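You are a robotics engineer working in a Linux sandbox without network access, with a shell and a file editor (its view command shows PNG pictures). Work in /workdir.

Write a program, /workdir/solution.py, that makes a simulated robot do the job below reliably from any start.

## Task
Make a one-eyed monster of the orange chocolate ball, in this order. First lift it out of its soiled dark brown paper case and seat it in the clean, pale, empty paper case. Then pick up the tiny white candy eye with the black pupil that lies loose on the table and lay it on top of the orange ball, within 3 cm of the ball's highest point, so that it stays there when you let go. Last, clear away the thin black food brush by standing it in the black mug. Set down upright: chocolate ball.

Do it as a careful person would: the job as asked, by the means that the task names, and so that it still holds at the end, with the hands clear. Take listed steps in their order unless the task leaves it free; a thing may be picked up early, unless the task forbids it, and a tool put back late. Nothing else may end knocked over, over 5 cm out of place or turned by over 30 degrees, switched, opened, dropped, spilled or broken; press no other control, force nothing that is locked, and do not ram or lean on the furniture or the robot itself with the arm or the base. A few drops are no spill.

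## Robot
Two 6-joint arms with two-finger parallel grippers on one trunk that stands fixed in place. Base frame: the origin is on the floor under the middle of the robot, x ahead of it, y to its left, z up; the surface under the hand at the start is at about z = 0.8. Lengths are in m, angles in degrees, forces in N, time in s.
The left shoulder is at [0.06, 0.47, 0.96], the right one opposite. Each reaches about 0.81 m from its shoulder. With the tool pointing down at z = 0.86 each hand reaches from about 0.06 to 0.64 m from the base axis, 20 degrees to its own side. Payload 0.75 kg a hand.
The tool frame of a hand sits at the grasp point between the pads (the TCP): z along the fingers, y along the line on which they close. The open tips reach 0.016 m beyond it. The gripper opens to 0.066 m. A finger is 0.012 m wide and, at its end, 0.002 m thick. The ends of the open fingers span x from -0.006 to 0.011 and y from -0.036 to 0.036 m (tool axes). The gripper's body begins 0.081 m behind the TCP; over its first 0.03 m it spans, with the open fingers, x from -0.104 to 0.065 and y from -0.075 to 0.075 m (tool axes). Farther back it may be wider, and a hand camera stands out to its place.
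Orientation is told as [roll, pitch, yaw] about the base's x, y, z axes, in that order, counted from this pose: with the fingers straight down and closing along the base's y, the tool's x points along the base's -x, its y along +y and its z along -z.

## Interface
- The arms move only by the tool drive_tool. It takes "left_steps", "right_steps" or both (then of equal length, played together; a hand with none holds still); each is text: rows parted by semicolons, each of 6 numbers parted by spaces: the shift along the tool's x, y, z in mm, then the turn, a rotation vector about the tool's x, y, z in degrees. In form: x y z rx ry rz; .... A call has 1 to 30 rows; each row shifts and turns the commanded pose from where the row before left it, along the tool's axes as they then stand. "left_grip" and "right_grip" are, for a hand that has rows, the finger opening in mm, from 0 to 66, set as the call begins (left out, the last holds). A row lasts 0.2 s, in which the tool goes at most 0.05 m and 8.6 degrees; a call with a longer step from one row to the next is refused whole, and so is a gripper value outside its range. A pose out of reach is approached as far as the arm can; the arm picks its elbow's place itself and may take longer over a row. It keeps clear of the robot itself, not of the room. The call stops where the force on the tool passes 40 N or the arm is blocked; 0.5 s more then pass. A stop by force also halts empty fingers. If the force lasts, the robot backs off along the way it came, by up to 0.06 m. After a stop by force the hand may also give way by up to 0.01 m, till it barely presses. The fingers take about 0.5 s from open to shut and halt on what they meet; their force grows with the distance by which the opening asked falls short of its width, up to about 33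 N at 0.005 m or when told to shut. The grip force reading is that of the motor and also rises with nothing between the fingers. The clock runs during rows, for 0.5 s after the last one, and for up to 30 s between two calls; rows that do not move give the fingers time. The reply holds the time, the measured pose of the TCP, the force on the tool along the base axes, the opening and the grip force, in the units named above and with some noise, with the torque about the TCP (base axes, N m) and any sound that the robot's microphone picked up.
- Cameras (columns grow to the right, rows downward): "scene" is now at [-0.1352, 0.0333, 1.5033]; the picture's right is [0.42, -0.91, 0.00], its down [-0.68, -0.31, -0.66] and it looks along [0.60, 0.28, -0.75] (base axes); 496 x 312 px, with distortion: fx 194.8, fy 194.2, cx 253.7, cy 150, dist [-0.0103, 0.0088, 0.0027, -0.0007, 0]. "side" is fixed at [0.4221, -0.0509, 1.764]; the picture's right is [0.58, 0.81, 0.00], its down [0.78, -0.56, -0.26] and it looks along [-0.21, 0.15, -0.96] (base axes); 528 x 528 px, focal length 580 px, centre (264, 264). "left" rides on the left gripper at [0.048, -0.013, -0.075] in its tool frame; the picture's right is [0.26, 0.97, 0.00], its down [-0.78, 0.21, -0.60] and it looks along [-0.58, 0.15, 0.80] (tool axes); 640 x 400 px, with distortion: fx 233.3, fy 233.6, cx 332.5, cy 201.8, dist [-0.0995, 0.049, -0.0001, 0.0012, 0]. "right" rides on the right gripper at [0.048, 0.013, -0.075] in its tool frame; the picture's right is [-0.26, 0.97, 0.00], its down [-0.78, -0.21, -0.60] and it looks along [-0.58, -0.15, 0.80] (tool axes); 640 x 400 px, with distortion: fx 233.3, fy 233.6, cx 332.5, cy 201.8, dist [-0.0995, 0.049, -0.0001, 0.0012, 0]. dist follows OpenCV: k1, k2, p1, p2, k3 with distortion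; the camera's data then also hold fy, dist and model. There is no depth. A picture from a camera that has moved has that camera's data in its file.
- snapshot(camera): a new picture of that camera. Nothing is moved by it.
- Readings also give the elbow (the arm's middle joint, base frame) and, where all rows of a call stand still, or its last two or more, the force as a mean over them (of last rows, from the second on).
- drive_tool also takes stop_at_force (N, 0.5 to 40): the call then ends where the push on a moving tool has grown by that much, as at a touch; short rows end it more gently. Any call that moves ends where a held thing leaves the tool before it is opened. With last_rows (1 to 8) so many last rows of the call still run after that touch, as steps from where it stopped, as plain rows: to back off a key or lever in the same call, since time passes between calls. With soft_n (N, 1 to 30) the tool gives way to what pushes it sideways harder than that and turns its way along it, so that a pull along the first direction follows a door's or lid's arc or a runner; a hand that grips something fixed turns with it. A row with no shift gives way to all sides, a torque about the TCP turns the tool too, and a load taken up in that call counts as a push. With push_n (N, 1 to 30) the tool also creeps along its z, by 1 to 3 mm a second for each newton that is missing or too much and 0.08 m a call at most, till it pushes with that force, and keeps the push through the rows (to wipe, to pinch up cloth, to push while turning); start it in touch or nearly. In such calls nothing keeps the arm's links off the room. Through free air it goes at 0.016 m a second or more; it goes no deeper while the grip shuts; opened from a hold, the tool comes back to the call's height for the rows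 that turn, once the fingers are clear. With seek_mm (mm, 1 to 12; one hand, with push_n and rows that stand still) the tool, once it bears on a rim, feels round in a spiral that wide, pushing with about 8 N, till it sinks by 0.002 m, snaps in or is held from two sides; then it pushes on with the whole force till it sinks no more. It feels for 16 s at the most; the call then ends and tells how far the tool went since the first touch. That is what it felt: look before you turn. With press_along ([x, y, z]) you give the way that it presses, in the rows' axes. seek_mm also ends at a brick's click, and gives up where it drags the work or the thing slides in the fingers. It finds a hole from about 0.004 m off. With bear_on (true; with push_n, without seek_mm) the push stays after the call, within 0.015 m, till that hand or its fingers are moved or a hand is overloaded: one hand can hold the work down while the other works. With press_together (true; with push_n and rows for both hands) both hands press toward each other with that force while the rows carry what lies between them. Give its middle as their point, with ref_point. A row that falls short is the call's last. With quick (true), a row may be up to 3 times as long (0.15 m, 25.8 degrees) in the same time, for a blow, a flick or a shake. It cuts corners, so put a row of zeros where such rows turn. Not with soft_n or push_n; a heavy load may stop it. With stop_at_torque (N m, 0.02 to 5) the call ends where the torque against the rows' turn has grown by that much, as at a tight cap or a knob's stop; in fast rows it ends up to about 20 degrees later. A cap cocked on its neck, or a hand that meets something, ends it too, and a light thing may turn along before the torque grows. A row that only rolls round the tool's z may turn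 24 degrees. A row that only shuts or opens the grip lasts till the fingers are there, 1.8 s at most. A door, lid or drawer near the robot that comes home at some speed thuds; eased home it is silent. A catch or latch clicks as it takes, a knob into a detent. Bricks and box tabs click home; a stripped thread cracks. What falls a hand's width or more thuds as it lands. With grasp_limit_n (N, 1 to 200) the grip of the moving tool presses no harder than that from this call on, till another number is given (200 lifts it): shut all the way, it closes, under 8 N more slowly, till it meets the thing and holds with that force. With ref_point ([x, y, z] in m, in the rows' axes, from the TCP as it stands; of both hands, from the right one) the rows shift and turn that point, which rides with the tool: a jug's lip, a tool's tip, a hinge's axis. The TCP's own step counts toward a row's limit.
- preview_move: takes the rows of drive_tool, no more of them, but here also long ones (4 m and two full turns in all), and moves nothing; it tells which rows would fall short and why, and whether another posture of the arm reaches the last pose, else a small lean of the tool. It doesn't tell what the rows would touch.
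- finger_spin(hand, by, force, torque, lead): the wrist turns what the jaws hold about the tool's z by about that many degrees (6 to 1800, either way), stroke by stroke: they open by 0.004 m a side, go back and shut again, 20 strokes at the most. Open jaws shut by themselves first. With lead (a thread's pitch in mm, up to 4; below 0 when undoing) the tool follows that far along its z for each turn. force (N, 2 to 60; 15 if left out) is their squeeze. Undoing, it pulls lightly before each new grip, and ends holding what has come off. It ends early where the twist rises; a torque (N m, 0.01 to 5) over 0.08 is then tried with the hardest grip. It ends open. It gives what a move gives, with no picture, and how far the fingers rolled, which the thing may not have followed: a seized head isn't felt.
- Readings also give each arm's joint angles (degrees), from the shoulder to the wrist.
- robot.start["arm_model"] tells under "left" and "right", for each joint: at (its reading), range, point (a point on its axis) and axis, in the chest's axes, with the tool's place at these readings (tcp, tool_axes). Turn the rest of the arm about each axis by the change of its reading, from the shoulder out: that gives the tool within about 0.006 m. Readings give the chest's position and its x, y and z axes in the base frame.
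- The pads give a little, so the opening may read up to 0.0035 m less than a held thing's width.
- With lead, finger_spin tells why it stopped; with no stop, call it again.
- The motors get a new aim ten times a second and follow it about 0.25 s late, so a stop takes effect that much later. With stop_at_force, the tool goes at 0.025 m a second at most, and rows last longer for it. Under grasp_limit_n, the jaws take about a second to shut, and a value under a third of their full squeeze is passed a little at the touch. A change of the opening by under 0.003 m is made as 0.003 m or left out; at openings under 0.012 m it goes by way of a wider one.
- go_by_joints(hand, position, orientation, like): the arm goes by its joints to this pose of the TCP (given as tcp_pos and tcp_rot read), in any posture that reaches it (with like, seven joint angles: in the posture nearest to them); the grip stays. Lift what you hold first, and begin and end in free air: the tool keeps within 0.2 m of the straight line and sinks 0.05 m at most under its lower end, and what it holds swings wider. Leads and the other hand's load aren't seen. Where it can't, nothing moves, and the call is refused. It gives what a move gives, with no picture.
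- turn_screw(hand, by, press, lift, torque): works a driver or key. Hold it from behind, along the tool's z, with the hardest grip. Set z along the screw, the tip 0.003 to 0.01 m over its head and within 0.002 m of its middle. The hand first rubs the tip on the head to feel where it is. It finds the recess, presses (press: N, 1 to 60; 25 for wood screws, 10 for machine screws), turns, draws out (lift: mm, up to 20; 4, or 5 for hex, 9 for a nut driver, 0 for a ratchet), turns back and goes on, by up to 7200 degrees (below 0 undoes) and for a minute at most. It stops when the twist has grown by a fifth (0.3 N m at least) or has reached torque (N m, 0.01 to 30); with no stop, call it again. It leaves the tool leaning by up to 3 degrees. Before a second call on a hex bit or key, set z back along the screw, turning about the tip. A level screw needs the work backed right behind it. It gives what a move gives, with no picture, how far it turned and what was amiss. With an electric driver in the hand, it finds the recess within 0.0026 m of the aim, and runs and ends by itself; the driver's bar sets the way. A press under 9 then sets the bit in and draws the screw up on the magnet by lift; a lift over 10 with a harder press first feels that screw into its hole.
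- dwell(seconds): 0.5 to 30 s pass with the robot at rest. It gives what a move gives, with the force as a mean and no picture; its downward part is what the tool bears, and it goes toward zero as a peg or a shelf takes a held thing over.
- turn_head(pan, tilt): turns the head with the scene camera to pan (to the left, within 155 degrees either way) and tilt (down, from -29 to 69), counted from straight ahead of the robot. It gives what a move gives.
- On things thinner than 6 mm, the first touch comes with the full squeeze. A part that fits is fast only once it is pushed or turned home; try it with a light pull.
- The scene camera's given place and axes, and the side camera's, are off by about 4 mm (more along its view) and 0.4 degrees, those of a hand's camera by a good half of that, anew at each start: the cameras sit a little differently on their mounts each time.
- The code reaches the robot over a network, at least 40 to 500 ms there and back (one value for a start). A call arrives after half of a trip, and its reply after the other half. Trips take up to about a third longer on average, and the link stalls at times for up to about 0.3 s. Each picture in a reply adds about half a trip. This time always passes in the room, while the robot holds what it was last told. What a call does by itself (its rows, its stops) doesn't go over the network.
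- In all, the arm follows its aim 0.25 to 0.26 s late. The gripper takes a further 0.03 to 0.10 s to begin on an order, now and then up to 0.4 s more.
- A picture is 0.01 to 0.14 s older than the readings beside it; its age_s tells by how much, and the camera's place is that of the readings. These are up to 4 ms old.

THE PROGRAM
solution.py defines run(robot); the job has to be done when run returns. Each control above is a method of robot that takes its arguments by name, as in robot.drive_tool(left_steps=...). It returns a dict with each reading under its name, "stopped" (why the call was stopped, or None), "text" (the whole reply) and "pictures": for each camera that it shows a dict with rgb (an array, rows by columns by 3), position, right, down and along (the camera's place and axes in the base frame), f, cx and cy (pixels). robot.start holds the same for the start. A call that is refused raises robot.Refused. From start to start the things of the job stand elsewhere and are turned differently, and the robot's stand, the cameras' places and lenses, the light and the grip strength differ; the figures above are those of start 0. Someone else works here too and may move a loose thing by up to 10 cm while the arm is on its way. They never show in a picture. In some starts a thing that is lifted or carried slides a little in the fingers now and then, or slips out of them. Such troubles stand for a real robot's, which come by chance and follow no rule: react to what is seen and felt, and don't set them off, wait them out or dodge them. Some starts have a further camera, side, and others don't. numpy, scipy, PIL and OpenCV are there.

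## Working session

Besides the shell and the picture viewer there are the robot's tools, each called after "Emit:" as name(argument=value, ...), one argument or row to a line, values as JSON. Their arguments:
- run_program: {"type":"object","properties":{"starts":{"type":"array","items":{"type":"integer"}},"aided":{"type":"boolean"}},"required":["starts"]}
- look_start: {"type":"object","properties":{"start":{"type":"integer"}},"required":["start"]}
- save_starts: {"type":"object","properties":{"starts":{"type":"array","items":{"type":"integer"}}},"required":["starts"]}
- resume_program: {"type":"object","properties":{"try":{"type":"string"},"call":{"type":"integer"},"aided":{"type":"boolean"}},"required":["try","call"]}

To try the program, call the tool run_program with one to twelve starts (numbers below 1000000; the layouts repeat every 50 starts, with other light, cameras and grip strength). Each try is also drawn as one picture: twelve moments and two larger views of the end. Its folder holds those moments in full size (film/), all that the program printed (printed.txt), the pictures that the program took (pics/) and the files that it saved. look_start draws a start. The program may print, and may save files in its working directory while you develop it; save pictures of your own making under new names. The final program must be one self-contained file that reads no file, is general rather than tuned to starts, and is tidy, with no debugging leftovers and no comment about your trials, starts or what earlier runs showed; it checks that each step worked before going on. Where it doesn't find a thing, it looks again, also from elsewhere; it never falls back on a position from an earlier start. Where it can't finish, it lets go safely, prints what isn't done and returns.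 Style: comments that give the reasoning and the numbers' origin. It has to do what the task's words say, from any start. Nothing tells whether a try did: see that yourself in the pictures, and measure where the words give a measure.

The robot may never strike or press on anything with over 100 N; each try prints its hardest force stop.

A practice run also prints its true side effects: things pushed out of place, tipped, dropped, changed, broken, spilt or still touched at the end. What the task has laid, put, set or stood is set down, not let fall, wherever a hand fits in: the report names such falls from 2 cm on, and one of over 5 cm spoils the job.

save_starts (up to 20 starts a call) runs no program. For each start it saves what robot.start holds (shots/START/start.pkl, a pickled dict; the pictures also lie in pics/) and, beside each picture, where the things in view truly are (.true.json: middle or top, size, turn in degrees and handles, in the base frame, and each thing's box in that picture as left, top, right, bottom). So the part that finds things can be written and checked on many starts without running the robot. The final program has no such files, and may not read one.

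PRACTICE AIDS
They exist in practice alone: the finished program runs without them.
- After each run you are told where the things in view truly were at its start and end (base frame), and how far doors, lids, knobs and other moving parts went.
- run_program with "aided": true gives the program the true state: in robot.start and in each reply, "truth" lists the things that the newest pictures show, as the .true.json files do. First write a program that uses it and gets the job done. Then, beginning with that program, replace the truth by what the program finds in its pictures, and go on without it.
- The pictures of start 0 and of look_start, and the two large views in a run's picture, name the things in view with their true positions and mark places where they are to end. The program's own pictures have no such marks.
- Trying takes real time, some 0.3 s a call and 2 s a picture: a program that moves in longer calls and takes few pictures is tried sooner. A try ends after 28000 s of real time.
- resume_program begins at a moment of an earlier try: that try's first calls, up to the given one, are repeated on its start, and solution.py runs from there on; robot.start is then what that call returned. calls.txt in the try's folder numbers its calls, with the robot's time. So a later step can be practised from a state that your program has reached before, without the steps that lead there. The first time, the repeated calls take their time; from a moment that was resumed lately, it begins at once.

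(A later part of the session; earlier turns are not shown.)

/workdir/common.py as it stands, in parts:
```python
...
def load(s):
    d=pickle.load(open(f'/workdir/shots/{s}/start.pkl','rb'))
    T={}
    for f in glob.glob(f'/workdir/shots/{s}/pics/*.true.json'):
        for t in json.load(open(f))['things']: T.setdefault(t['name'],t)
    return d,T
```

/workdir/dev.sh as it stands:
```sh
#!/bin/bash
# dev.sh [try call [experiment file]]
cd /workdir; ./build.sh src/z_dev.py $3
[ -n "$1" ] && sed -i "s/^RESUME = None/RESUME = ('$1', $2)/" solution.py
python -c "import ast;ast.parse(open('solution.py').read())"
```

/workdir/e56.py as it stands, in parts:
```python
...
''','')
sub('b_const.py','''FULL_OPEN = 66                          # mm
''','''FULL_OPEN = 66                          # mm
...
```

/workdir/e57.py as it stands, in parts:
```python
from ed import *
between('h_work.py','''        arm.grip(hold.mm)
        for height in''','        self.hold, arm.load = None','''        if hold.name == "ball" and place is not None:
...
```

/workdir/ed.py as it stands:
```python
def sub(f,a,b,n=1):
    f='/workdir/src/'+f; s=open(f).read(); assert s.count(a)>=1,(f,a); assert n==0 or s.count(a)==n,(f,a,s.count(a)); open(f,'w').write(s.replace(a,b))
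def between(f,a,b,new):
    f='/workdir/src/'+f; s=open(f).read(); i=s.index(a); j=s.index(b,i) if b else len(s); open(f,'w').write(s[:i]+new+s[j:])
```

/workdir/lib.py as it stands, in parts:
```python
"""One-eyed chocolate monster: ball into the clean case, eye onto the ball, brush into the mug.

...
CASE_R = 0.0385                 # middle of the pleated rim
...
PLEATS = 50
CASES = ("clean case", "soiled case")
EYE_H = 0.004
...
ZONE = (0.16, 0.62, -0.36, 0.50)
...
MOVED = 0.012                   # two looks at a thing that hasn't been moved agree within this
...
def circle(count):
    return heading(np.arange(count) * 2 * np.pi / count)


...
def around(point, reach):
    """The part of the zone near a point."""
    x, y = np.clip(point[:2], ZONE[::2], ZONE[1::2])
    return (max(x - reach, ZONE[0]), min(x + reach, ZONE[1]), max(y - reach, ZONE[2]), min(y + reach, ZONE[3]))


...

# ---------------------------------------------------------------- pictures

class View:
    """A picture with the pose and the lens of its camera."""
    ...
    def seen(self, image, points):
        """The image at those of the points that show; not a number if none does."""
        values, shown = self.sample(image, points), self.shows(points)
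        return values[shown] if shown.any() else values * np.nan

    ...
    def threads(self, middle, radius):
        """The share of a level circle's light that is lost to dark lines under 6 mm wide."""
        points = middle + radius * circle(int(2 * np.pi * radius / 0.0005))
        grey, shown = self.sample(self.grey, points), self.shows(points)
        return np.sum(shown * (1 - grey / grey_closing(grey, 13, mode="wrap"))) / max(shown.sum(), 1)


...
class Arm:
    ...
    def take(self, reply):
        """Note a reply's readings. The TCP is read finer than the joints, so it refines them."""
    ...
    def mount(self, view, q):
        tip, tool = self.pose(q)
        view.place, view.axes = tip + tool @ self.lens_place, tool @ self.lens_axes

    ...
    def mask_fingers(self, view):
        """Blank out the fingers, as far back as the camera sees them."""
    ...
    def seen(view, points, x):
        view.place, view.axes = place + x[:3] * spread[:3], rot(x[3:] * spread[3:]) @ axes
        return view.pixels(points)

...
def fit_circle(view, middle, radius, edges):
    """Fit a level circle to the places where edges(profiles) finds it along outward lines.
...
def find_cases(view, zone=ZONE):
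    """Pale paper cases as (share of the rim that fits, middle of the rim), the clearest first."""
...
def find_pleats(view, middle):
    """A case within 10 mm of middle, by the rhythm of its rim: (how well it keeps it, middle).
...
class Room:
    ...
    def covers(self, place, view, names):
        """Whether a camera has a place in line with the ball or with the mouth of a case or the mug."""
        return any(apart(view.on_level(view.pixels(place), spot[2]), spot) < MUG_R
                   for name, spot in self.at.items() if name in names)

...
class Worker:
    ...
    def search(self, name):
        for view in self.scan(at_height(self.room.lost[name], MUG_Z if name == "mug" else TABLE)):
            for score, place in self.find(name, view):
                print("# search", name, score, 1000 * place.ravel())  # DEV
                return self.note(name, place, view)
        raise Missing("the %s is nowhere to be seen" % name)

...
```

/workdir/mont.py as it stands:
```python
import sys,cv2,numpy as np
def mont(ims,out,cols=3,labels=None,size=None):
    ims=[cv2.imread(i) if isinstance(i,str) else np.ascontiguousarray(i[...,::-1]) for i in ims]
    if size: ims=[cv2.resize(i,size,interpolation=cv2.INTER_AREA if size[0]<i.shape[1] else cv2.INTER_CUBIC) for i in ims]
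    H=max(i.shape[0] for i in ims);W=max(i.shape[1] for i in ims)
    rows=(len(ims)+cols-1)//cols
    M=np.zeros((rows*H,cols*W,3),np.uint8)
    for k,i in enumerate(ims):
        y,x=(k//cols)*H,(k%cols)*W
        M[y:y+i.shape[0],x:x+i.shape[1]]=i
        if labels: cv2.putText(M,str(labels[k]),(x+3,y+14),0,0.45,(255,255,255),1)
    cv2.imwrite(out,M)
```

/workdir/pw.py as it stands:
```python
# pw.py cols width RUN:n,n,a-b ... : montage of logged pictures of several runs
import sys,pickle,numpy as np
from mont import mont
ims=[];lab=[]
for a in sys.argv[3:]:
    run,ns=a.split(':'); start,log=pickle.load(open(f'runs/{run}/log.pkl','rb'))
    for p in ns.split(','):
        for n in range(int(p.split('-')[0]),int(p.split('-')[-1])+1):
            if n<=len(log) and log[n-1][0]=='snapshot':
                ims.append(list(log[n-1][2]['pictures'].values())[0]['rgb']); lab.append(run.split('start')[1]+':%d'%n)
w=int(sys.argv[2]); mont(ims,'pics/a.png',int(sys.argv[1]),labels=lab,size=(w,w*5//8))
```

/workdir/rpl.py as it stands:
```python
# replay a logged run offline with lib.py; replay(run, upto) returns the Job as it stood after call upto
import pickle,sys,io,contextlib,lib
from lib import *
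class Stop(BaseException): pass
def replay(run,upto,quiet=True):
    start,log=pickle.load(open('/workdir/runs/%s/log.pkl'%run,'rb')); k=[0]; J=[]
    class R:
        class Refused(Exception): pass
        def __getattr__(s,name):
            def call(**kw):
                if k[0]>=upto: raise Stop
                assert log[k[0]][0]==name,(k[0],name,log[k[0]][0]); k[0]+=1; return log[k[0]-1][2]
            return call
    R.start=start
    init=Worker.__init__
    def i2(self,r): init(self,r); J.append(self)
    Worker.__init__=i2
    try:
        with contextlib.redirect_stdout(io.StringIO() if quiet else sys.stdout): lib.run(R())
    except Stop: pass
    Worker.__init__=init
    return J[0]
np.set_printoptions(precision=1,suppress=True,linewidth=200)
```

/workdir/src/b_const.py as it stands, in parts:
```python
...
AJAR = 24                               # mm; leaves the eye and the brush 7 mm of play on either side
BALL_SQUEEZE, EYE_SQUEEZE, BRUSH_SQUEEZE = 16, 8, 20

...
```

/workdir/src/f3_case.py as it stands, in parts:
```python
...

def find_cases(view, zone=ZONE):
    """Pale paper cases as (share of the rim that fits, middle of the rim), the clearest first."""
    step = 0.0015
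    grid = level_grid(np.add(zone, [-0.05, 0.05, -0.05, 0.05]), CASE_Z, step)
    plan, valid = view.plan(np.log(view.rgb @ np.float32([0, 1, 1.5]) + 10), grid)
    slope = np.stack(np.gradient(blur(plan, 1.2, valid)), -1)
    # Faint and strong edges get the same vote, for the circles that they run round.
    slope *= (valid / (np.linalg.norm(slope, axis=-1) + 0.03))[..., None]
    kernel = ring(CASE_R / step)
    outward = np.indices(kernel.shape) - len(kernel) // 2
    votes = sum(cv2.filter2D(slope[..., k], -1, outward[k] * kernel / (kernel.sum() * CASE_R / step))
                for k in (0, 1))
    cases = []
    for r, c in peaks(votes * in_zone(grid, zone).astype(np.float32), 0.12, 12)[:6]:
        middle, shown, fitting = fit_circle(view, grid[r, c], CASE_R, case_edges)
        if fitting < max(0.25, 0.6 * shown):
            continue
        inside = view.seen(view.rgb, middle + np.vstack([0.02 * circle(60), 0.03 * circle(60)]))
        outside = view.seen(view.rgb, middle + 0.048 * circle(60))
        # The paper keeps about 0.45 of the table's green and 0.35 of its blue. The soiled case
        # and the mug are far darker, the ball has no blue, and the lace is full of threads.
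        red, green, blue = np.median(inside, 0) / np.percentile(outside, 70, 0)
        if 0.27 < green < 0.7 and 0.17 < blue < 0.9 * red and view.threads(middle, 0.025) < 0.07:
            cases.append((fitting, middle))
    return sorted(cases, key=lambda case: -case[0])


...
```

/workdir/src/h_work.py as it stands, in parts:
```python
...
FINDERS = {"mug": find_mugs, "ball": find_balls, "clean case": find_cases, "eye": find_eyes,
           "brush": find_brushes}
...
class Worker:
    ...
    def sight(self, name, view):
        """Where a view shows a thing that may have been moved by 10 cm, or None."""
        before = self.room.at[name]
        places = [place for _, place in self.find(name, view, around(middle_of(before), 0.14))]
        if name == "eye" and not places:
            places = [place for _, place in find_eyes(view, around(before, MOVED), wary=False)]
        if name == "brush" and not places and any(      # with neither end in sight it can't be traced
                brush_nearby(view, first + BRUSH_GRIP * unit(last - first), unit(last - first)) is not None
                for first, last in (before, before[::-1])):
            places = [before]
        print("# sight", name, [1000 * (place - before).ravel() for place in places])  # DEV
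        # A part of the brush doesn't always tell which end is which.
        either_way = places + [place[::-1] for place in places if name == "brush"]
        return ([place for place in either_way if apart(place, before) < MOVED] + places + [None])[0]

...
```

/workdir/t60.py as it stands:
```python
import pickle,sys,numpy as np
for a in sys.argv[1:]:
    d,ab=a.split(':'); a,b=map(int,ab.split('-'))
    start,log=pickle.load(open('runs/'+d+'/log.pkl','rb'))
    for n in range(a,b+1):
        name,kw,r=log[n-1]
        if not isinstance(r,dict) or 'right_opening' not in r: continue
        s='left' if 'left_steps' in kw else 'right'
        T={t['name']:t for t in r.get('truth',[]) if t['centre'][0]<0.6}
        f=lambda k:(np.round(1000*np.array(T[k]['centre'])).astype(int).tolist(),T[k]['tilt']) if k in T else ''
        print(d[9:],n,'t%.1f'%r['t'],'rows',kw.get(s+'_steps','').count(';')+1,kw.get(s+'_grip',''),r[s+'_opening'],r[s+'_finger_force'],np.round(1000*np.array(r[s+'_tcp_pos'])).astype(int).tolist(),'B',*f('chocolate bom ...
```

```bash
cd /workdir && cat > t73.py <<'E'
import pickle,glob,numpy as np,re
for d in sorted(glob.glob('runs/0[12]*_start*')):
    try: txt=open(d+'/out.txt').read()
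    except: continue
    ns=[int(l[:3]) for l in txt.split('\n') if 'left the tool' in l]
    if not ns or 'TEST' in txt: continue
    start,log=pickle.load(open(d+'/log.pkl','rb'))
    for n in ns:
        name,kw,r=log[n-1]; s='left' if 'left_steps' in kw else 'right'
        def eye(k):
            for j in range(k,0,-1):
                rr=log[j-1][2]
                if isinstance(rr,dict):
                    for t in rr.get('truth',[]):
                        if t['name']=='candy eye': return np.round(1000*np.array(t['centre'])).astype(int),t['tilt']
            return np.zeros(3),0
        p=[log[j][2] for j in range(n-1) if isinstance(log[j][2],dict) and s+'_opening' in log[j][2]][-1]
        if not 0.006<p[s+'_opening']<0.012: print(d[5:],n,'other',p[s+'_opening']); continue
        rows=kw[s+'_steps'].count(';')+1
        print(d[5:],n,'w%.1f F%.0f'%(1000*p[s+'_opening'],p[s+'_finger_force']),re.search(r'row \d+',r['stopped']).group(),'/',rows,'from',np.round(1000*np.array(p[s+'_tcp_pos'])).astype(int),'at',np.round(1000*np.array(r[s+'_tcp_pos'])).astype(int),'rot',np.round(r[s+'_tcp_rot']).astype(int),'eye',*eye(min(n+2,len(log))))
E
python t73.py
```

```text
012_start3 53 other 0.0625
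013_start4 137 w8.1 F20 row 4 / 7 from [324 -19 820] at [323 -18 831] rot [  3 -11 -67] eye [329 -10 802] 0
015_start3 98 w9.7 F8 row 6 / 18 from [ 246 -113  843] at [ 254 -120  910] rot [  3 -22 -74] eye [ 250 -112  802] 0
015_start3 142 w8.8 F12 row 3 / 3 from [396  65 890] at [396  66 886] rot [  2 -21 -53] eye [423  31 805] 103
016_start13 93 w9.2 F12 row 10 / 11 from [309 -77 816] at [481  38 900] rot [ -3 -18 -41] eye [478 -57 802] 0
016_start15 105 w9.0 F16 row 8 / 12 from [296  40 818] at [324  37 886] rot [ -2 -13 -57] eye [412  -5 802] 180
016_start19 132 w9.0 F9 row 12 / 21 from [ 307 -122  821] at [370 -52 901] rot [ -2 -26  57] eye [365 -20 802] 180
017_start15 86 w9.5 F8 row 10 / 11 from [343  19 818] at [440  89 899] rot [ -2  -8 -44] eye [332 -10 802] 180
017_start19 148 w9.2 F7 row 11 / 17 from [308 -41 822] at [374  -5 902] rot [ -2 -25  59] eye [302 -95 805] 103
018_start19 84 w9.2 F17 row 16 / 18 from [ 322 -118  818] at [421  83 884] rot [ -1 -22 -47] eye [392  10 802] 180
022_start23 98 w8.7 F7 row 15 / 18 from [ 400 -108  822] at [462  64 896] rot [ -1 -31 -41] eye [469  55 802] 180
022_start24 49 other 0.0621
022_start29 96 w8.3 F19 row 3 / 18 from [468  98 820] at [469  97 831] rot [ -4 -13  10] eye [481 104 802] 0
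022_start31 84 other 0.0243
022_start31 111 w8.4 F8 row 4 / 18 from [462 -85 817] at [435 -76 829] rot [  5 -31 -67] eye [471 -86 802] 0
022_start31 139 w8.1 F13 row 5 / 19 from [463 -88 815] at [413 -73 827] rot [  5 -36 -62] eye [463 -85 802] 0
025_start13 87 w9.4 F8 row 9 / 18 from [310 -76 816] at [395 -15 826] rot [ -2 -17 -46] eye [384 -60 802] 0
025_start3 99 w9.2 F11 row 6 / 18 from [ 242 -112  822] at [276 -62 834] rot [  2 -16 -67] eye [ 189 -122   48] 180
```

```bash
cd /workdir && cat > t74.py <<'E'
from rpl import *
import lib
start,log=pickle.load(open('runs/025_start23/log.pkl','rb'))
job=replay('025_start23',35)
arm=job.arms[1]
for n in (36,57):
    job.robot=None
    v=View(log[n-1][2]['pictures']['left']); arm.take(log[n-2][2]); v.q=arm.q.copy(); v.opening=arm.opening; arm.mount(v,v.q); arm.mask_fingers(v)
    m=job.room.at['clean case']
    middle,shown,fitting=fit_circle(v,m,CASE_R,case_edges)
    inside = v.seen(v.rgb, middle + np.vstack([0.02 * circle(60), 0.03 * circle(60)])); outside = v.seen(v.rgb, middle + 0.048 * circle(60))
    print(n,1000*middle,shown,fitting,100*np.median(inside,0)/np.percentile(outside,70,0),v.threads(middle,0.025),find_cases(v,around(m,0.14)),job.room.covers(middle,v,('mug','soiled case')))
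E
python t74.py; python pw.py 2 560 025_start23:36,57
```

```text
36 [490.6  82.8 829. ] 1.0 0.5 [68.5 55.9 43.4] 0.021376025145220908 [] False
57 [490.   82.6 829. ] 1.0 0.6833333333333333 [68.3 57.  46.2] 0.015786732837652705 [(np.float64(0.6916666666666667), array([0.5, 0.1, 0.8]))] False
```

View /workdir/pics/a.png

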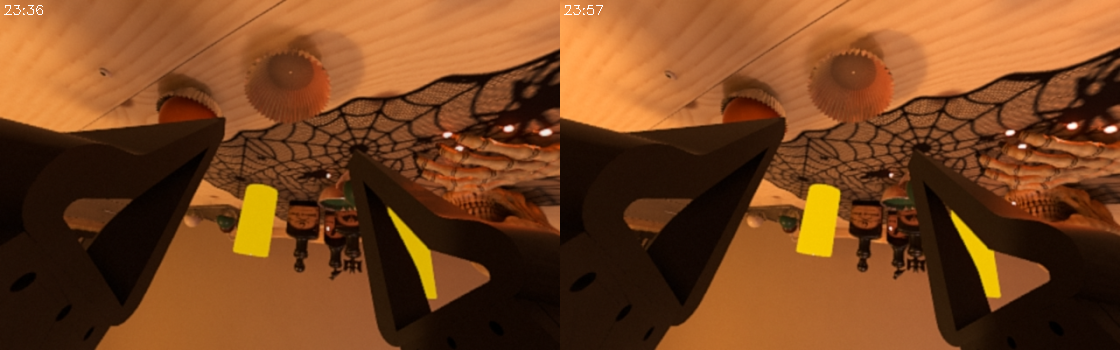

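```bash
cd /workdir && cat > e58.py <<'E'
from ed import *
sub('h_work.py','''        if name == "brush" and not places and any(''','''        if name == "clean case" and not places:     # lace or a shadow behind it may spoil its outline
            places = [place for rhythm, place in [find_pleats(view, before)] if rhythm > 0.32]
        if name == "brush" and not places and any(''')
sub('b_const.py','= 16, 8, 20','= 16, 3, 20')
E
python e58.py && ./dev.sh && cat >> t74.py <<'E'
    print(find_pleats(v,m)[0],1000*find_pleats(v,m)[1],[round(find_pleats(v,m+d)[0],2) for d in 0.04*circle(6)])
E
python t74.py | cut -c1-100
```

```text
36 [490.6  82.8 829. ] 1.0 0.5 [68.5 55.9 43.4] 0.021376025145220908 [] False
0.22533593400923238 [486.8  82.7 829. ] [np.float64(0.13), np.float64(0.14), np.float64(0.1), np.flo
57 [490.   82.6 829. ] 1.0 0.6833333333333333 [68.3 57.  46.2] 0.015786732837652705 [(np.float64(0.6
0.23807954375601523 [486.8  82.  829. ] [np.float64(0.13), np.float64(0.17), np.float64(0.07), np.fl
```

```bash
cd /workdir && cat > e59.py <<'E'
from ed import *
between('h_work.py','''        if name == "eye" and not places:''','''        if name == "brush" and not places''','''        if name in ("eye", "clean case") and not places:
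            places = [place for _, place in FINDERS[name](view, around(before, MOVED), wary=False)]
''')
sub('f3_case.py','''def find_cases(view, zone=ZONE):
    """Pale paper cases as (share of the rim that fits, middle of the rim), the clearest first."""''','''def find_cases(view, zone=ZONE, wary=True):
    """Pale paper cases as (share of the rim that fits, middle of the rim), the clearest first.

    Where one is known to be, less of its rim will do: the rest may have lace or shadow behind it.
    """''')
sub('f3_case.py','max(0.25, 0.6 * shown)','max(0.25, (0.6 if wary else 0.35) * shown)')
E
python e59.py && ./dev.sh && sed -i '$d' t74.py && cat >> t74.py <<'E'
    print([[round(s,2) for s,p in find_cases(v,around(m+d,0.012),False)] for d in np.vstack([np.zeros(3),0.025*circle(6),0.05*circle(6),0.09*circle(6)])])
E
python t74.py | cut -c1-200
```

```text
36 [490.6  82.8 829. ] 1.0 0.5 [68.5 55.9 43.4] 0.021376025145220908 [] False
[[np.float64(0.59)], [], [np.float64(0.35)], [np.float64(0.47)], [], [np.float64(0.59)], [np.float64(0.45)], [], [], [np.float64(0.35)], [], [], [], [], [], [], [], [], []]
57 [490.   82.6 829. ] 1.0 0.6833333333333333 [68.3 57.  46.2] 0.015786732837652705 [(np.float64(0.6916666666666667), array([0.5, 0.1, 0.8]))] False
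[[np.float64(0.7)], [], [], [np.float64(0.43)], [], [np.float64(0.7)], [np.float64(0.69)], [], [], [np.float64(0.35)], [], [], [], [], [], [], [], [], []]
```

Emit:
run_program(
  starts=[3,13,19,53,63,65,69,73],
  aided=true,
)

```text
start 3: the program ran to its end; ended at 244 s after 138 calls; force stops 0; side effects: none; picture: runs/026_start3/film.png
truly, at the start (base frame, m): chocolate bomb middle [0.43, -0.09, 0.833], turned -90.0 degrees; paper case middle [0.397, 0.07, 0.814], turned 30.0 degrees; candy eye middle [0.249, -0.105, 0.802], turned -56.0 degrees; food brush middle [0.318, 0.017, 0.803], turned -85.0 degrees; mug middle [0.38, 0.238, 0.847], turned -156.0 degrees; soiled paper case middle [0.43, -0.09, 0.814], turned -90.0 degrees; skeleton hand ornament middle [0.648, 0.218, 0.821], turned -90.0 degrees; chocolate bomb with eyes middle [0.661, 0.053, 0.833], turned -90.0 degrees
truly, at the end (base frame, m): chocolate bomb middle [0.4, 0.069, 0.833], turned -78.0 degrees; paper case middle [0.397, 0.07, 0.814], turned 30.0 degrees; candy eye middle [0.4, 0.068, 0.867], turned -34.0 degrees; food brush middle [0.401, 0.264, 0.874], turned -107.0 degrees; mug middle [0.38, 0.237, 0.847], turned -156.0 degrees; round piping nozzle middle [0.522, -0.394, 0.814], turned -4.0 degrees; round-tip piping bag middle [0.519, -0.488, 0.82]; soiled paper case middle [0.43, -0.09, 0.814], turned -90.0 degrees; candle remote middle [0.58, 0.57, 0.807], turned -90.0 degrees; grass piping nozzle middle [0.601, -0.394, 0.814], turned -177.0 degrees; grass-tip piping bag middle [0.602, -0.488, 0.821]; left table drawer middle [0.471, 0.37, 0.683], slid to 0.0 (shut 0.0, open 0.36); right table drawer middle [0.471, -0.27, 0.683], slid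 to 0.0 (shut 0.0, open 0.36); sponge middle [0.545, 0.72, 0.816]
truly, parts that move: right table drawer slides from 0 (shut) to 360 (open) mm: 0 at the start, 0 to 0 on the way, 0 at the end; left table drawer slides from 0 (shut) to 360 (open) mm: 0 at the start, 0 to 0 on the way, 0 at the end; remote off button slides from 0 (shut) to 2 (open) mm: -0 at the start, -0 to -0 on the way, -0 at the end; remote on button slides from 0 (shut) to 2 (open) mm: -0 at the start, -0 to -0 on the way, -0 at the end; string lights switch slides from -12 (shut) to 0 (open) mm: -0 at the start, -0 to -0 on the way, -0 at the end
137 All done.

start 13: the program ran to its end; ended at 793 s after 449 calls; force stops 0; side effects: none; picture: runs/026_start13/film.png
truly, at the start (base frame, m): chocolate bomb middle [0.48, -0.09, 0.833], turned -90.0 degrees; paper case middle [0.476, 0.03, 0.814], turned -179.0 degrees; candy eye middle [0.303, -0.085, 0.802], turned 169.0 degrees; food brush middle [0.334, 0.063, 0.803], turned -120.0 degrees; mug middle [0.467, 0.153, 0.847], turned 66.0 degrees; soiled paper case middle [0.48, -0.09, 0.814], turned -90.0 degrees; round-tip piping bag middle [0.569, -0.488, 0.82]; teaspoon middle [0.63, -0.67, 0.807], turned 0.0 degrees
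truly, at the end (base frame, m): chocolate bomb middle [0.476, 0.03, 0.833], turned -82.0 degrees; paper case middle [0.476, 0.03, 0.814], turned -179.0 degrees; candy eye middle [0.477, 0.032, 0.867], turned 43.0 degrees; food brush middle [0.464, 0.125, 0.869], turned -56.0 degrees; mug middle [0.467, 0.153, 0.847], turned 66.0 degrees; round piping nozzle middle [0.572, -0.394, 0.814], turned -4.0 degrees; round-tip piping bag middle [0.569, -0.488, 0.82]; soiled paper case middle [0.48, -0.09, 0.814], turned -90.0 degrees; grass piping nozzle middle [0.651, -0.394, 0.814], turned -177.0 degrees; candle remote middle [0.63, 0.57, 0.807], turned -90.0 degrees; right table drawer middle [0.521, -0.27, 0.683], slid to 0.0 (shut 0.0, open 0.36)
truly, parts that move: right table drawer slides from 0 (shut) to 360 (open) mm: 0 at the start, 0 to 0 on the way, 0 at the end; left table drawer slides from 0 (shut) to 360 (open) mm: 0 at the start, 0 to 0 on the way, 0 at the end; remote off button slides from 0 (shut) to 2 (open) mm: -0 at the start, -0 to -0 on the way, -0 at the end; remote on button slides from 0 (shut) to 2 (open) mm: -0 at the start, -0 to -0 on the way, -0 at the end; string lights switch slides from -12 (shut) to 0 (open) mm: -0 at the start, -0 to -0 on the way, -0 at the end
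 85 Trouble: the eye isn't where it was
148 Trouble: the eye isn't where it was
177 Trouble: the eye isn't where it was
203 Trouble: the eye isn't where it was
241 Trouble: the eye isn't where it was
269 Trouble: the eye isn't where it was
297 Trouble: the eye isn't where it was
327 Trouble: the eye isn't where it was
355 Trouble: the eye isn't where it was
381 Trouble: the eye isn't where it was
448 All done.

start 19: the program ran to its end; ended at 459 s after 213 calls; force stops 0; side effects: none; picture: runs/026_start19/film.png
truly, at the start (base frame, m): chocolate bomb middle [0.43, -0.09, 0.833], turned -90.0 degrees; paper case middle [0.42, 0.07, 0.814], turned 166.0 degrees; candy eye middle [0.312, -0.129, 0.802], turned -104.0 degrees; food brush middle [0.351, 0.138, 0.803], turned 92.0 degrees; mug middle [0.368, 0.29, 0.847], turned -167.0 degrees; soiled paper case middle [0.43, -0.09, 0.814], turned -90.0 degrees; left eye of the bomb middle [0.655, 0.06, 0.866], turned -79.0 degrees; right eye of the bomb middle [0.663, 0.043, 0.866], turned -116.0 degrees; skeleton hand ornament middle [0.648, 0.218, 0.821], turned -90.0 degrees; chocolate bomb with eyes middle [0.661, 0.053, 0.833], turned -90.0 degrees; paper case of the bomb with eyes middle [0.662, 0.05, 0.815], turned -70.0 degrees
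truly, at the end (base frame, m): chocolate bomb middle [0.421, 0.073, 0.833], turned -79.0 degrees; paper case middle [0.42, 0.07, 0.814], turned 166.0 degrees; candy eye middle [0.423, 0.073, 0.867], turned -91.0 degrees; food brush middle [0.394, 0.311, 0.873], turned -116.0 degrees; mug middle [0.368, 0.29, 0.847], turned -167.0 degrees; round piping nozzle middle [0.522, -0.394, 0.814], turned -4.0 degrees; round-tip piping bag middle [0.519, -0.488, 0.82]; soiled paper case middle [0.43, -0.09, 0.814], turned -90.0 degrees; grass piping nozzle middle [0.601, -0.394, 0.814], turned -177.0 degrees; candle remote middle [0.58, 0.57, 0.807], turned -90.0 degrees; grass-tip piping bag middle [0.602, -0.488, 0.821]; right table drawer middle [0.471, -0.27, 0.683], slid to 0.0 (shut 0.0, open 0.36); left table drawer middle [0.471, 0.37, 0.683], slid to 0.0 (shut 0.0, open 0.36); sponge middle [0.545, 0.72, 0.816]
truly, parts that move: right table drawer slides from 0 (shut) to 360 (open) mm: 0 at the start, 0 to 0 on the way, 0 at the end; left table drawer slides from 0 (shut) to 360 (open) mm: 0 at the start, 0 to 0 on the way, 0 at the end; remote off button slides from 0 (shut) to 2 (open) mm: -0 at the start, -0 to -0 on the way, -0 at the end; remote on button slides from 0 (shut) to 2 (open) mm: -0 at the start, -0 to -0 on the way, -0 at the end; string lights switch slides from -12 (shut) to 0 (open) mm: -0 at the start, -0 to -0 on the way, -0 at the end
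 94 Trouble: the eye isn't where it was
131 Trouble: the eye isn't where it was
212 All done.

start 53: the program ran to its end; ended at 278 s after 147 calls; force stops 0; side effects: none; picture: runs/026_start53/film.png
truly, at the start (base frame, m): chocolate bomb middle [0.43, -0.09, 0.833], turned -90.0 degrees; paper case middle [0.397, 0.07, 0.814], turned 30.0 degrees; candy eye middle [0.249, -0.105, 0.802], turned -56.0 degrees; food brush middle [0.318, 0.017, 0.803], turned -85.0 degrees; mug middle [0.38, 0.238, 0.847], turned -156.0 degrees; soiled paper case middle [0.43, -0.09, 0.814], turned -90.0 degrees; left eye of the bomb middle [0.655, 0.06, 0.866], turned -79.0 degrees; right eye of the bomb middle [0.663, 0.043, 0.866], turned -116.0 degrees; skeleton hand ornament middle [0.648, 0.218, 0.821], turned -90.0 degrees; chocolate bomb with eyes middle [0.661, 0.053, 0.833], turned -90.0 degrees
truly, at the end (base frame, m): chocolate bomb middle [0.399, 0.071, 0.833], turned -77.0 degrees; paper case middle [0.397, 0.07, 0.814], turned 30.0 degrees; candy eye middle [0.402, 0.07, 0.867], turned -34.0 degrees; food brush middle [0.401, 0.266, 0.875], turned -107.0 degrees; mug middle [0.38, 0.237, 0.847], turned -156.0 degrees; round piping nozzle middle [0.522, -0.394, 0.814], turned -4.0 degrees; round-tip piping bag middle [0.519, -0.488, 0.82]; soiled paper case middle [0.43, -0.09, 0.814], turned -90.0 degrees; grass piping nozzle middle [0.601, -0.394, 0.814], turned -177.0 degrees; candle remote middle [0.58, 0.57, 0.807], turned -90.0 degrees; grass-tip piping bag middle [0.602, -0.488, 0.821]; wooden spatula middle [0.39, -0.27, 0.669], turned -90.0 degrees; left table drawer middle [0.471, 0.37, 0.683], slid to 0.0 (shut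 0.0, open 0.36); right table drawer middle [0.471, -0.27, 0.683], slid to 0.0 (shut 0.0, open 0.36); sponge middle [0.545, 0.72, 0.816]
truly, parts that move: right table drawer slides from 0 (shut) to 360 (open) mm: 0 at the start, 0 to 0 on the way, 0 at the end; left table drawer slides from 0 (shut) to 360 (open) mm: 0 at the start, 0 to 0 on the way, 0 at the end; remote off button slides from 0 (shut) to 2 (open) mm: -0 at the start, -0 to -0 on the way, -0 at the end; remote on button slides from 0 (shut) to 2 (open) mm: -0 at the start, -0 to -0 on the way, -0 at the end; string lights switch slides from -12 (shut) to 0 (open) mm: -0 at the start, -0 to -0 on the way, -0 at the end
146 All done.

start 63: the program ran to its end; ended at 262 s after 133 calls; force stops 0; side effects: none; picture: runs/026_start63/film.png
truly, at the start (base frame, m): chocolate bomb middle [0.48, -0.09, 0.833], turned -90.0 degrees; paper case middle [0.476, 0.03, 0.814], turned -179.0 degrees; candy eye middle [0.303, -0.085, 0.802], turned 169.0 degrees; food brush middle [0.334, 0.063, 0.803], turned -120.0 degrees; mug middle [0.467, 0.153, 0.847], turned 66.0 degrees; soiled paper case middle [0.48, -0.09, 0.814], turned -90.0 degrees; round piping nozzle middle [0.572, -0.394, 0.814], turned -4.0 degrees
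truly, at the end (base frame, m): chocolate bomb middle [0.477, 0.032, 0.833], turned -82.0 degrees; paper case middle [0.476, 0.03, 0.814], turned -179.0 degrees; candy eye middle [0.475, 0.036, 0.867], turned -172.0 degrees; food brush middle [0.465, 0.125, 0.869], turned -56.0 degrees; mug middle [0.467, 0.153, 0.847], turned 66.0 degrees; round piping nozzle middle [0.572, -0.394, 0.814], turned -4.0 degrees; round-tip piping bag middle [0.569, -0.488, 0.82]; soiled paper case middle [0.48, -0.09, 0.814], turned -90.0 degrees; grass piping nozzle middle [0.651, -0.394, 0.814], turned -177.0 degrees; candle remote middle [0.63, 0.57, 0.807], turned -90.0 degrees; right table drawer middle [0.521, -0.27, 0.683], slid to 0.0 (shut 0.0, open 0.36)
truly, parts that move: right table drawer slides from 0 (shut) to 360 (open) mm: 0 at the start, 0 to 0 on the way, 0 at the end; left table drawer slides from 0 (shut) to 360 (open) mm: 0 at the start, 0 to 0 on the way, 0 at the end; remote off button slides from 0 (shut) to 2 (open) mm: -0 at the start, -0 to -0 on the way, -0 at the end; remote on button slides from 0 (shut) to 2 (open) mm: -0 at the start, -0 to -0 on the way, -0 at the end; string lights switch slides from -12 (shut) to 0 (open) mm: -0 at the start, -0 to -0 on the way, -0 at the end
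132 All done.

start 65: the program ran to its end; ended at 247 s after 131 calls; force stops 0; side effects: none; picture: runs/026_start65/film.png
truly, at the start (base frame, m): chocolate bomb middle [0.43, -0.04, 0.833], turned -90.0 degrees; paper case middle [0.436, 0.088, 0.814], turned 172.0 degrees; candy eye middle [0.344, 0.017, 0.802], turned -32.0 degrees; food brush middle [0.353, 0.149, 0.803], turned 100.0 degrees; mug middle [0.418, 0.361, 0.847], turned -73.0 degrees; soiled paper case middle [0.43, -0.04, 0.814], turned -90.0 degrees
truly, at the end (base frame, m): chocolate bomb middle [0.438, 0.087, 0.833], turned -81.0 degrees; paper case middle [0.436, 0.088, 0.814], turned 172.0 degrees; candy eye middle [0.442, 0.087, 0.867], turned -17.0 degrees; food brush middle [0.416, 0.399, 0.875], turned -99.0 degrees; mug middle [0.418, 0.361, 0.847], turned -73.0 degrees; round piping nozzle middle [0.522, -0.344, 0.814], turned -4.0 degrees; round-tip piping bag middle [0.519, -0.438, 0.82]; grass piping nozzle middle [0.601, -0.344, 0.814], turned -177.0 degrees; grass-tip piping bag middle [0.602, -0.438, 0.821]; soiled paper case middle [0.43, -0.04, 0.814], turned -90.0 degrees; candle remote middle [0.58, 0.62, 0.807], turned -90.0 degrees; left table drawer middle [0.471, 0.42, 0.683], slid to 0.0 (shut 0.0, open 0.36); right table drawer middle [0.471, -0.22, 0.683], slid to 0.0 (shut 0.0, open 0.36)
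truly, parts that move: right table drawer slides from 0 (shut) to 360 (open) mm: 0 at the start, 0 to 0 on the way, 0 at the end; left table drawer slides from 0 (shut) to 360 (open) mm: 0 at the start, 0 to 0 on the way, 0 at the end; remote on button slides from 0 (shut) to 2 (open) mm: -0 at the start, -0 to -0 on the way, -0 at the end; remote off button slides from 0 (shut) to 2 (open) mm: -0 at the start, -0 to -0 on the way, -0 at the end
130 All done.

start 69: the program ran to its end; ended at 283 s after 132 calls; force stops 0; side effects: none; picture: runs/026_start69/film.png
truly, at the start (base frame, m): chocolate bomb middle [0.43, -0.09, 0.833], turned -90.0 degrees; paper case middle [0.42, 0.07, 0.814], turned 166.0 degrees; candy eye middle [0.312, -0.129, 0.802], turned -104.0 degrees; food brush middle [0.351, 0.138, 0.803], turned 92.0 degrees; mug middle [0.368, 0.29, 0.847], turned -167.0 degrees; soiled paper case middle [0.43, -0.09, 0.814], turned -90.0 degrees; left eye of the bomb middle [0.655, 0.06, 0.866], turned -79.0 degrees; right eye of the bomb middle [0.663, 0.043, 0.866], turned -116.0 degrees; skeleton hand ornament middle [0.648, 0.218, 0.821], turned -90.0 degrees; chocolate bomb with eyes middle [0.661, 0.053, 0.833], turned -90.0 degrees
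truly, at the end (base frame, m): chocolate bomb middle [0.423, 0.072, 0.833], turned -79.0 degrees; paper case middle [0.421, 0.069, 0.814], turned 167.0 degrees; candy eye middle [0.425, 0.074, 0.867], turned -101.0 degrees; food brush middle [0.394, 0.313, 0.875], turned -117.0 degrees; mug middle [0.368, 0.29, 0.847], turned -167.0 degrees; round piping nozzle middle [0.522, -0.394, 0.814], turned -4.0 degrees; round-tip piping bag middle [0.519, -0.488, 0.82]; soiled paper case middle [0.43, -0.09, 0.814], turned -90.0 degrees; grass piping nozzle middle [0.601, -0.394, 0.814], turned -177.0 degrees; candle remote middle [0.58, 0.57, 0.807], turned -90.0 degrees; grass-tip piping bag middle [0.602, -0.488, 0.821]; right table drawer middle [0.471, -0.27, 0.683], slid to 0.0 (shut 0.0, open 0.36); left table drawer middle [0.471, 0.37, 0.683], slid to 0.0 (shut 0.0, open 0.36); sponge middle [0.545, 0.72, 0.816]
truly, parts that move: right table drawer slides from 0 (shut) to 360 (open) mm: 0 at the start, 0 to 0 on the way, 0 at the end; left table drawer slides from 0 (shut) to 360 (open) mm: 0 at the start, 0 to 0 on the way, 0 at the end; remote off button slides from 0 (shut) to 2 (open) mm: -0 at the start, -0 to -0 on the way, -0 at the end; remote on button slides from 0 (shut) to 2 (open) mm: -0 at the start, -0 to -0 on the way, -0 at the end; string lights switch slides from -12 (shut) to 0 (open) mm: -0 at the start, -0 to -0 on the way, -0 at the end
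131 All done.

start 73: the program ran to its end; ended at 583 s after 262 calls; force stops 0; side effects: none; picture: runs/026_start73/film.png
truly, at the start (base frame, m): chocolate bomb middle [0.48, -0.04, 0.833], turned -90.0 degrees; paper case middle [0.49, 0.082, 0.814], turned 10.0 degrees; candy eye middle [0.405, -0.106, 0.802], turned 117.0 degrees; food brush middle [0.364, 0.17, 0.803], turned -17.0 degrees; mug middle [0.445, 0.294, 0.847], turned 96.0 degrees; soiled paper case middle [0.48, -0.04, 0.814], turned -90.0 degrees
truly, at the end (base frame, m): chocolate bomb middle [0.491, 0.083, 0.833], turned -81.0 degrees; paper case middle [0.49, 0.082, 0.814], turned 10.0 degrees; candy eye middle [0.46, 0.075, 0.823], turned 97.0 degrees; food brush middle [0.364, 0.17, 0.803], turned -17.0 degrees; mug middle [0.445, 0.294, 0.847], turned 96.0 degrees; round piping nozzle middle [0.572, -0.344, 0.814], turned -4.0 degrees; round-tip piping bag middle [0.569, -0.438, 0.82]; grass piping nozzle middle [0.651, -0.344, 0.814], turned -177.0 degrees; remote off button middle [0.616, 0.62, 0.815], slid to -0.0 (shut 0.0, open 0.002); grass-tip piping bag middle [0.652, -0.438, 0.821]; soiled paper case middle [0.48, -0.04, 0.814], turned -90.0 degrees; left table drawer middle [0.521, 0.42, 0.683], slid to 0.0 (shut 0.0, open 0.36)
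truly, parts that move: remote off button slides from 0 (shut) to 2 (open) mm: -0 at the start, -0 to -0 on the way, -0 at the end; left table drawer slides from 0 (shut) to 360 (open) mm: 0 at the start, 0 to 0 on the way, 0 at the end; right table drawer slides from 0 (shut) to 360 (open) mm: 0 at the start, 0 to 0 on the way, 0 at the end; remote on button slides from 0 (shut) to 2 (open) mm: -0 at the start, -0 to -0 on the way, -0 at the end; string lights switch slides from -12 (shut) to 0 (open) mm: -0 at the start, -0 to -0 on the way, -0 at the end
 84 Trouble: the eye isn't where it was
122 Trouble: the eye isn't where it was
258 Giving up: the eye is nowhere to be seen
261 Not done: laying the eye on the ball; standing the brush in the mug
```

```bash
cd /workdir && for s in 3 13 19 53 63 65 69 73; do echo -n "$s: "; grep '# grip eye' runs/026_start$s/out.txt | awk '{printf "%s:%s/%s ",$1,$5*1000,$6}'; grep -o 'in hand.*\]' runs/026_start$s/out.txt | tail -1; done; python t60.py 026_start13:80-86 026_start73:81-84 026_start73:118-122 | cut -c1-120;  grep -v -e '# touch' -e '# sight' -e 'mug con' runs/026_start73/out.txt | awk '$1>100 && $1<175' | cut -c1-120 | head -24
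```

```text
3: 96:9/9.1 in hand [ 4.38 -0.    0.39]
13: 83:21.9/4.2 109:9.5/10.6 145:25.3/2.5 175:19.9/2.7 201:21.3/3.7 239:18.7/3.0 267:21.1/2.4 295:21.3/3.3 325:21.8/2.8 352:22.4/2.0 379:17.5/2.1 407:10/4.1 in hand [ 0.56 -0.03 -6.6 ]
19: 92:13.2/2.1 129:16.8/2.3 166:10.9/2.4 in hand [ 1.52 -0.06 -4.19]
53: 105:9.5/3.1 in hand [ 1.7  -0.04 -6.45]
63: 91:9.8/2.0 in hand [ 1.35 -0.06 -6.44]
65: 87:9.1/11.8 in hand [ 3.05  0.04 -1.24]
69: 87:10.8/2.4 in hand [ 1.24  0.02 -6.2 ]
73: 82:8.1/20.8 120:19.1/2.2 146:10.4/2.2 in hand [ 0.4   0.02 -6.41]
13 80 t153.6 rows 2  0.0245 0.2 [309, -80, 816] B [476, 30, 833] 0 E [303, -85, 802] 0 
13 82 t160.0 rows 4 0 0.0219 3.8 [309, -80, 816] B [476, 30, 833] 0 E [303, -85, 802] 0 
13 83 t161.1 rows 2  0.0219 4.2 [309, -80, 816] B [476, 30, 833] 0 E [303, -85, 802] 0 
13 84 t162.5 rows 4 24 0.0248 0.1 [308, -80, 816] B [476, 30, 833] 0 E [303, -85, 802] 0 
13 85 t165.4 rows 11  0.0248 0.0 [308, -81, 858] B [476, 30, 833] 0 E [303, -85, 802] 0 
13 86 t166.2 rows 1  0.066 0.0 [297, -355, 1063] B [476, 30, 833] 0 E [303, -85, 802] 0 
73 81 t157.6 rows 4 0 0.0081 20.7 [403, -105, 822] B [491, 83, 833] 0 E [405, -106, 802] 0 
73 82 t158.7 rows 2  0.0081 20.8 [403, -106, 822] B [491, 83, 833] 0 E [405, -106, 802] 0 
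73 83 t160.4 rows 4 24 0.0238 0.1 [406, -104, 822] B [491, 83, 833] 0 E [405, -106, 802] 0 
73 84 t163.3 rows 11  0.0241 0.0 [401, -108, 868] B [491, 83, 833] 0 E [405, -106, 802] 0 
73 119 t225.5 rows 4 0 0.0191 1.8 [401, -107, 822] B [491, 83, 833] 0 E [405, -106, 802] 0 
73 120 t226.6 rows 2  0.0191 2.2 [401, -107, 822] B [491, 83, 833] 0 E [405, -106, 802] 0 
73 121 t228.8 rows 4 24 0.0244 0.1 [400, -108, 825] B [491, 83, 833] 0 E [400, -110, 802] 0 
73 122 t231.8 rows 11  0.0244 0.0 [400, -109, 870] B [491, 83, 833] 0 E [400, -110, 802] 0 
110 # eye miss [ 2.81 -1.49 -1.31] 800.538037518579 [np.float64(0.4147280156612396), np.float64(0.4943526089191437)]
118 # eye miss [-1.2   0.79  0.56] 799.3769549865486 [np.float64(0.36386188864707947), np.float64(0.4985368847846985)]
120 # grip eye 0.0191 2.2
122 Trouble: the eye isn't where it was
127 # search eye [np.float64(0.5107722681760788), array([ 398.49, -106.43,  804.  ])]
127 # plan eye left 25.0 0.18792423857188267 25 0
144 # eye miss [-1.08  1.98  0.51] 799.5310714035874 [np.float64(0.4799349009990692), np.float64(0.5046169757843018)]
146 # grip eye 0.0104 2.2
146 # low route 15
148 # over ball [-3.86 -0.02 -1.17]
152 # eye on ball 0.037525922 [-10.81  -5.01  33.97]
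154 # eye on ball 0.043882787 [-16.4   -3.94  31.8 ]
157 # eye on ball 0.041047186 [  1.05 -13.81  33.23]
160 # blots []
162 # blots []
165 # blots []
168 # blots []
171 # blots []
173 # blots []
```

```bash
cd /workdir && python t60.py 026_start73:144-151 026_start13:107-113 026_start13:405-411 026_start69:85-91| cut -c1-120;  grep -v -e '# touch' -e '# sight' -e 'mug con' runs/026_start13/out.txt | awk '$1>108 && $1<125' | cut -c1-120
```

```text
73 145 t278.0 rows 4 0 0.0104 2.1 [398, -110, 822] B [491, 83, 833] 0 E [399, -111, 802] 0 
73 146 t279.1 rows 2  0.0104 2.2 [398, -110, 822] B [491, 83, 833] 0 E [399, -111, 802] 0 
73 147 t283.5 rows 18  0.0087 11.1 [485, 85, 888] B [491, 83, 833] 0 E [487, 83, 869] 2 
73 149 t285.4 rows 4 24 0.0235 0.2 [486, 84, 887] B [491, 83, 833] 0 E [460, 75, 823] 112 
73 150 t288.3 rows 11  0.0235 0.0 [487, 84, 933] B [491, 83, 833] 0 E [460, 75, 823] 112 
73 151 t291.1 rows 10  0.0235 0.2 [501, 91, 961] B [491, 83, 833] 0 E [460, 75, 823] 112 
13 108 t205.1 rows 4 0 0.0095 10.5 [312, -77, 816] B [476, 30, 833] 0 E [307, -84, 802] 1 
13 109 t206.2 rows 2  0.0095 10.6 [312, -78, 816] B [476, 30, 833] 0 E [307, -84, 802] 1 
13 110 t210.5 rows 18  0.0095 10.6 [478, 37, 886] B [476, 30, 833] 0 E [475, 32, 872] 1 
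13 112 t212.4 rows 4 24 0.0245 0.1 [479, 37, 884] B [476, 30, 833] 0 E [402, 58, 802] 180 
13 113 t215.2 rows 11  0.0245 0.0 [478, 38, 928] B [476, 30, 833] 0 E [402, 58, 802] 180 
13 406 t721.8 rows 4 0 0.01 4.1 [406, 66, 816] B [476, 30, 833] 0 E [403, 58, 802] 179 
13 407 t722.8 rows 2  0.01 4.1 [406, 66, 816] B [476, 30, 833] 0 E [403, 58, 802] 179 
13 408 t726.3 rows 14  0.0099 3.5 [477, 41, 882] B [476, 30, 833] 0 E [475, 34, 869] 172 
13 410 t728.0 rows 4  0.0099 3.3 [478, 39, 882] B [476, 30, 833] 0 E [476, 32, 868] 172 
13 411 t729.4 rows 4 24 0.024 0.0 [479, 37, 882] B [476, 30, 833] 0 E [477, 32, 867] 177 
69 86 t187.2 rows 4 0 0.0108 2.4 [308, -118, 821] B [423, 71, 833] 1 E [310, -127, 802] 0 
69 87 t188.4 rows 2  0.0108 2.4 [308, -118, 821] B [423, 71, 833] 1 E [310, -127, 802] 0 
69 88 t193.0 rows 19  0.0097 10.8 [420, 76, 888] B [423, 71, 833] 1 E [422, 69, 868] 4 
69 90 t195.2 rows 4  0.0097 10.7 [422, 80, 889] B [423, 71, 833] 1 E [425, 73, 868] 5 
69 91 t197.0 rows 4 24 0.0235 0.0 [421, 79, 889] B [423, 72, 833] 1 E [425, 74, 867] 5 
109 # grip eye 0.0095 10.6
109 # low route 14
111 # over ball [-0.19  0.56  1.46]
115 # eye on ball 0.02914548 [-4.87 11.77 33.67]
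117 # eye on ball 0.026064783 [-6.87  8.86 34.21]
120 # eye on ball 0.041243643 [  1.05 -13.81  33.23]
122 # search eye [np.float32(0.2946986), array([408.2,  59.4, 804. ])]
```

```bash
cd /workdir && cat > t75.py <<'E'
import pickle,glob,numpy as np,re,sys,os
C=pickle.load(open('rel.pkl','rb')) if os.path.exists('rel.pkl') else {}
for d in sorted(glob.glob('runs/0*_start*')):
    if d in C or int(d[5:8])<15 or not os.path.exists(d+'/log.pkl'): continue
    start,log=pickle.load(open(d+'/log.pkl','rb')); C[d]=[]; T={}; prev=None
    for n,(name,kw,r) in enumerate(log):
        if not isinstance(r,dict): continue
        old=dict(T); T.update({t['name']:t for t in r.get('truth',[]) if t['centre'][0]<0.62})
        s='left' if 'left_steps' in kw else 'right'
        if kw.get(s+'_grip')==24 and prev and 0.007<prev[s+'_opening']<0.012 and prev[s+'_tcp_pos'][2]>0.86 and 'candy eye' in old:
            e0,b=np.array(old['candy eye']['centre']),np.array(old['chocolate bomb']['centre'])
            T2=dict(T)
            for j in (1,2):
                if n+j<len(log) and isinstance(log[n+j][2],dict): T2.update({t['name']:t for t in log[n+j][2].get('truth',[]) if t['centre'][0]<0.62})
            e1=np.array(T2['candy eye']['centre'])
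            C[d].append((n+1,1000*np.linalg.norm((e0-b)[:2]),1000*(np.linalg.norm(e0-b)-0.0342),old['candy eye']['tilt'],1000*prev[s+'_opening'],prev[s+'_finger_force'],-prev[s+'_tcp_rot'][1],1000*np.linalg.norm(e1-e0),e1[2]>0.86))
        if 'left_opening' in r: prev=r
pickle.dump(C,open('rel.pkl','wb'))
R=[(d[5:].replace('start',''),)+x for d,v in C.items() for x in v if int(d[5:8])>=int(sys.argv[1])]
print(len(R),'releases')
for r in R:
    if not r[-1] or r[-2]>6: print('%s %d off %.0f gap %.1f tilt %d w %.1f F %.0f lean %.0f moved %.0f %s'%r)
A=np.array([r[2:] for r in R if r[-1]],float)
print('ok: gap',np.sort(A[:,1]).round().astype(int)); print('w',np.sort(A[:,3]).round(1))
E
python t75.py 17
```

```text
72 releases
019_11 85 off 31 gap 18.2 tilt 10 w 8.9 F 12 lean 0 moved 74 False
019_2 90 off 27 gap 16.0 tilt 4 w 9.3 F 9 lean 24 moved 93 False
019_2 123 off 61 gap 40.5 tilt 174 w 9.5 F 12 lean 20 moved 74 False
019_6 107 off 28 gap 13.6 tilt 17 w 9.2 F 13 lean 24 moved 80 False
019_6 137 off 42 gap 24.5 tilt 7 w 9.0 F 14 lean 14 moved 98 False
019_6 170 off 59 gap 38.3 tilt 4 w 9.4 F 10 lean 6 moved 73 False
019_9 89 off 59 gap 38.5 tilt 8 w 9.2 F 14 lean -0 moved 73 False
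019_9 297 off 59 gap 36.9 tilt 167 w 9.6 F 12 lean 40 moved 104 False
019_9 532 off 42 gap 25.8 tilt 12 w 9.2 F 13 lean 18 moved 74 False
020_11 90 off 28 gap 14.3 tilt 3 w 9.2 F 17 lean 10 moved 854 False
020_2 112 off 24 gap 13.4 tilt 1 w 8.9 F 8 lean 19 moved 74 False
020_2 472 off 30 gap 16.8 tilt 1 w 8.7 F 13 lean 20 moved 84 False
020_6 133 off 43 gap 25.7 tilt 4 w 9.5 F 8 lean 8 moved 107 False
020_6 290 off 56 gap 34.3 tilt 179 w 10.0 F 5 lean 8 moved 71 False
020_6 553 off 29 gap 16.8 tilt 179 w 9.9 F 6 lean 8 moved 101 False
020_6 593 off 27 gap 14.9 tilt 1 w 9.2 F 10 lean 13 moved 178 False
020_9 88 off 47 gap 28.7 tilt 1 w 9.2 F 12 lean 9 moved 73 False
020_9 169 off 39 gap 21.7 tilt 0 w 8.9 F 6 lean 32 moved 72 False
020_9 517 off 1 gap 3.8 tilt 168 w 9.2 F 14 lean 35 moved 124 False
021_10 89 off 45 gap 28.9 tilt 3 w 9.6 F 9 lean 11 moved 75 False
021_10 130 off 44 gap 28.3 tilt 3 w 9.5 F 8 lean 11 moved 80 False
021_2 87 off 23 gap 11.8 tilt 2 w 9.5 F 8 lean 20 moved 79 False
021_2 246 off 53 gap 29.0 tilt 2 w 9.5 F 6 lean 9 moved 66 False
021_2 300 off 43 gap 24.4 tilt 179 w 9.6 F 10 lean 34 moved 98 False
021_6 88 off 52 gap 32.2 tilt 0 w 9.2 F 12 lean 8 moved 72 False
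021_6 121 off 32 gap 16.4 tilt 0 w 9.2 F 8 lean 23 moved 108 False
021_6 209 off 52 gap 31.8 tilt 180 w 9.7 F 11 lean 8 moved 71 False
021_6 249 off 24 gap 16.0 tilt 180 w 9.5 F 16 lean 31 moved 84 False
021_9 86 off 52 gap 31.8 tilt 0 w 9.6 F 10 lean 9 moved 71 False
021_9 125 off 24 gap 13.3 tilt 1 w 9.6 F 8 lean 28 moved 99 False
021_9 162 off 48 gap 27.4 tilt 1 w 9.2 F 14 lean 8 moved 70 False
021_9 216 off 59 gap 36.4 tilt 2 w 9.2 F 13 lean 32 moved 70 False
021_9 257 off 4 gap 4.1 tilt 179 w 9.6 F 14 lean 8 moved 101 False
022_23 155 off 1 gap 3.8 tilt 162 w 9.3 F 12 lean 45 moved 70 False
022_30 85 off 3 gap 3.9 tilt 0 w 9.0 F 11 lean 12 moved 90 False
025_35 109 off 1 gap 4.8 tilt 1 w 9.2 F 11 lean 6 moved 8 True
025_36 96 off 2 gap 5.8 tilt 6 w 9.2 F 18 lean 11 moved 6 True
026_13 112 off 2 gap 4.9 tilt 1 w 9.5 F 11 lean 18 moved 104 False
026_73 149 off 3 gap 1.9 tilt 2 w 8.7 F 11 lean 26 moved 54 False
ok: gap [0 1 1 1 1 1 1 1 1 1 1 2 2 2 2 2 2 2 2 2 2 2 2 2 3 4 4 4 4 4 4 5 5 5 6]
w [8.6 8.8 9.  9.  9.  9.  9.  9.  9.1 9.1 9.2 9.2 9.2 9.2 9.2 9.2 9.2 9.2
 9.2 9.3 9.3 9.4 9.4 9.4 9.4 9.5 9.5 9.5 9.5 9.6 9.6 9.6 9.7 9.8 9.9]
```

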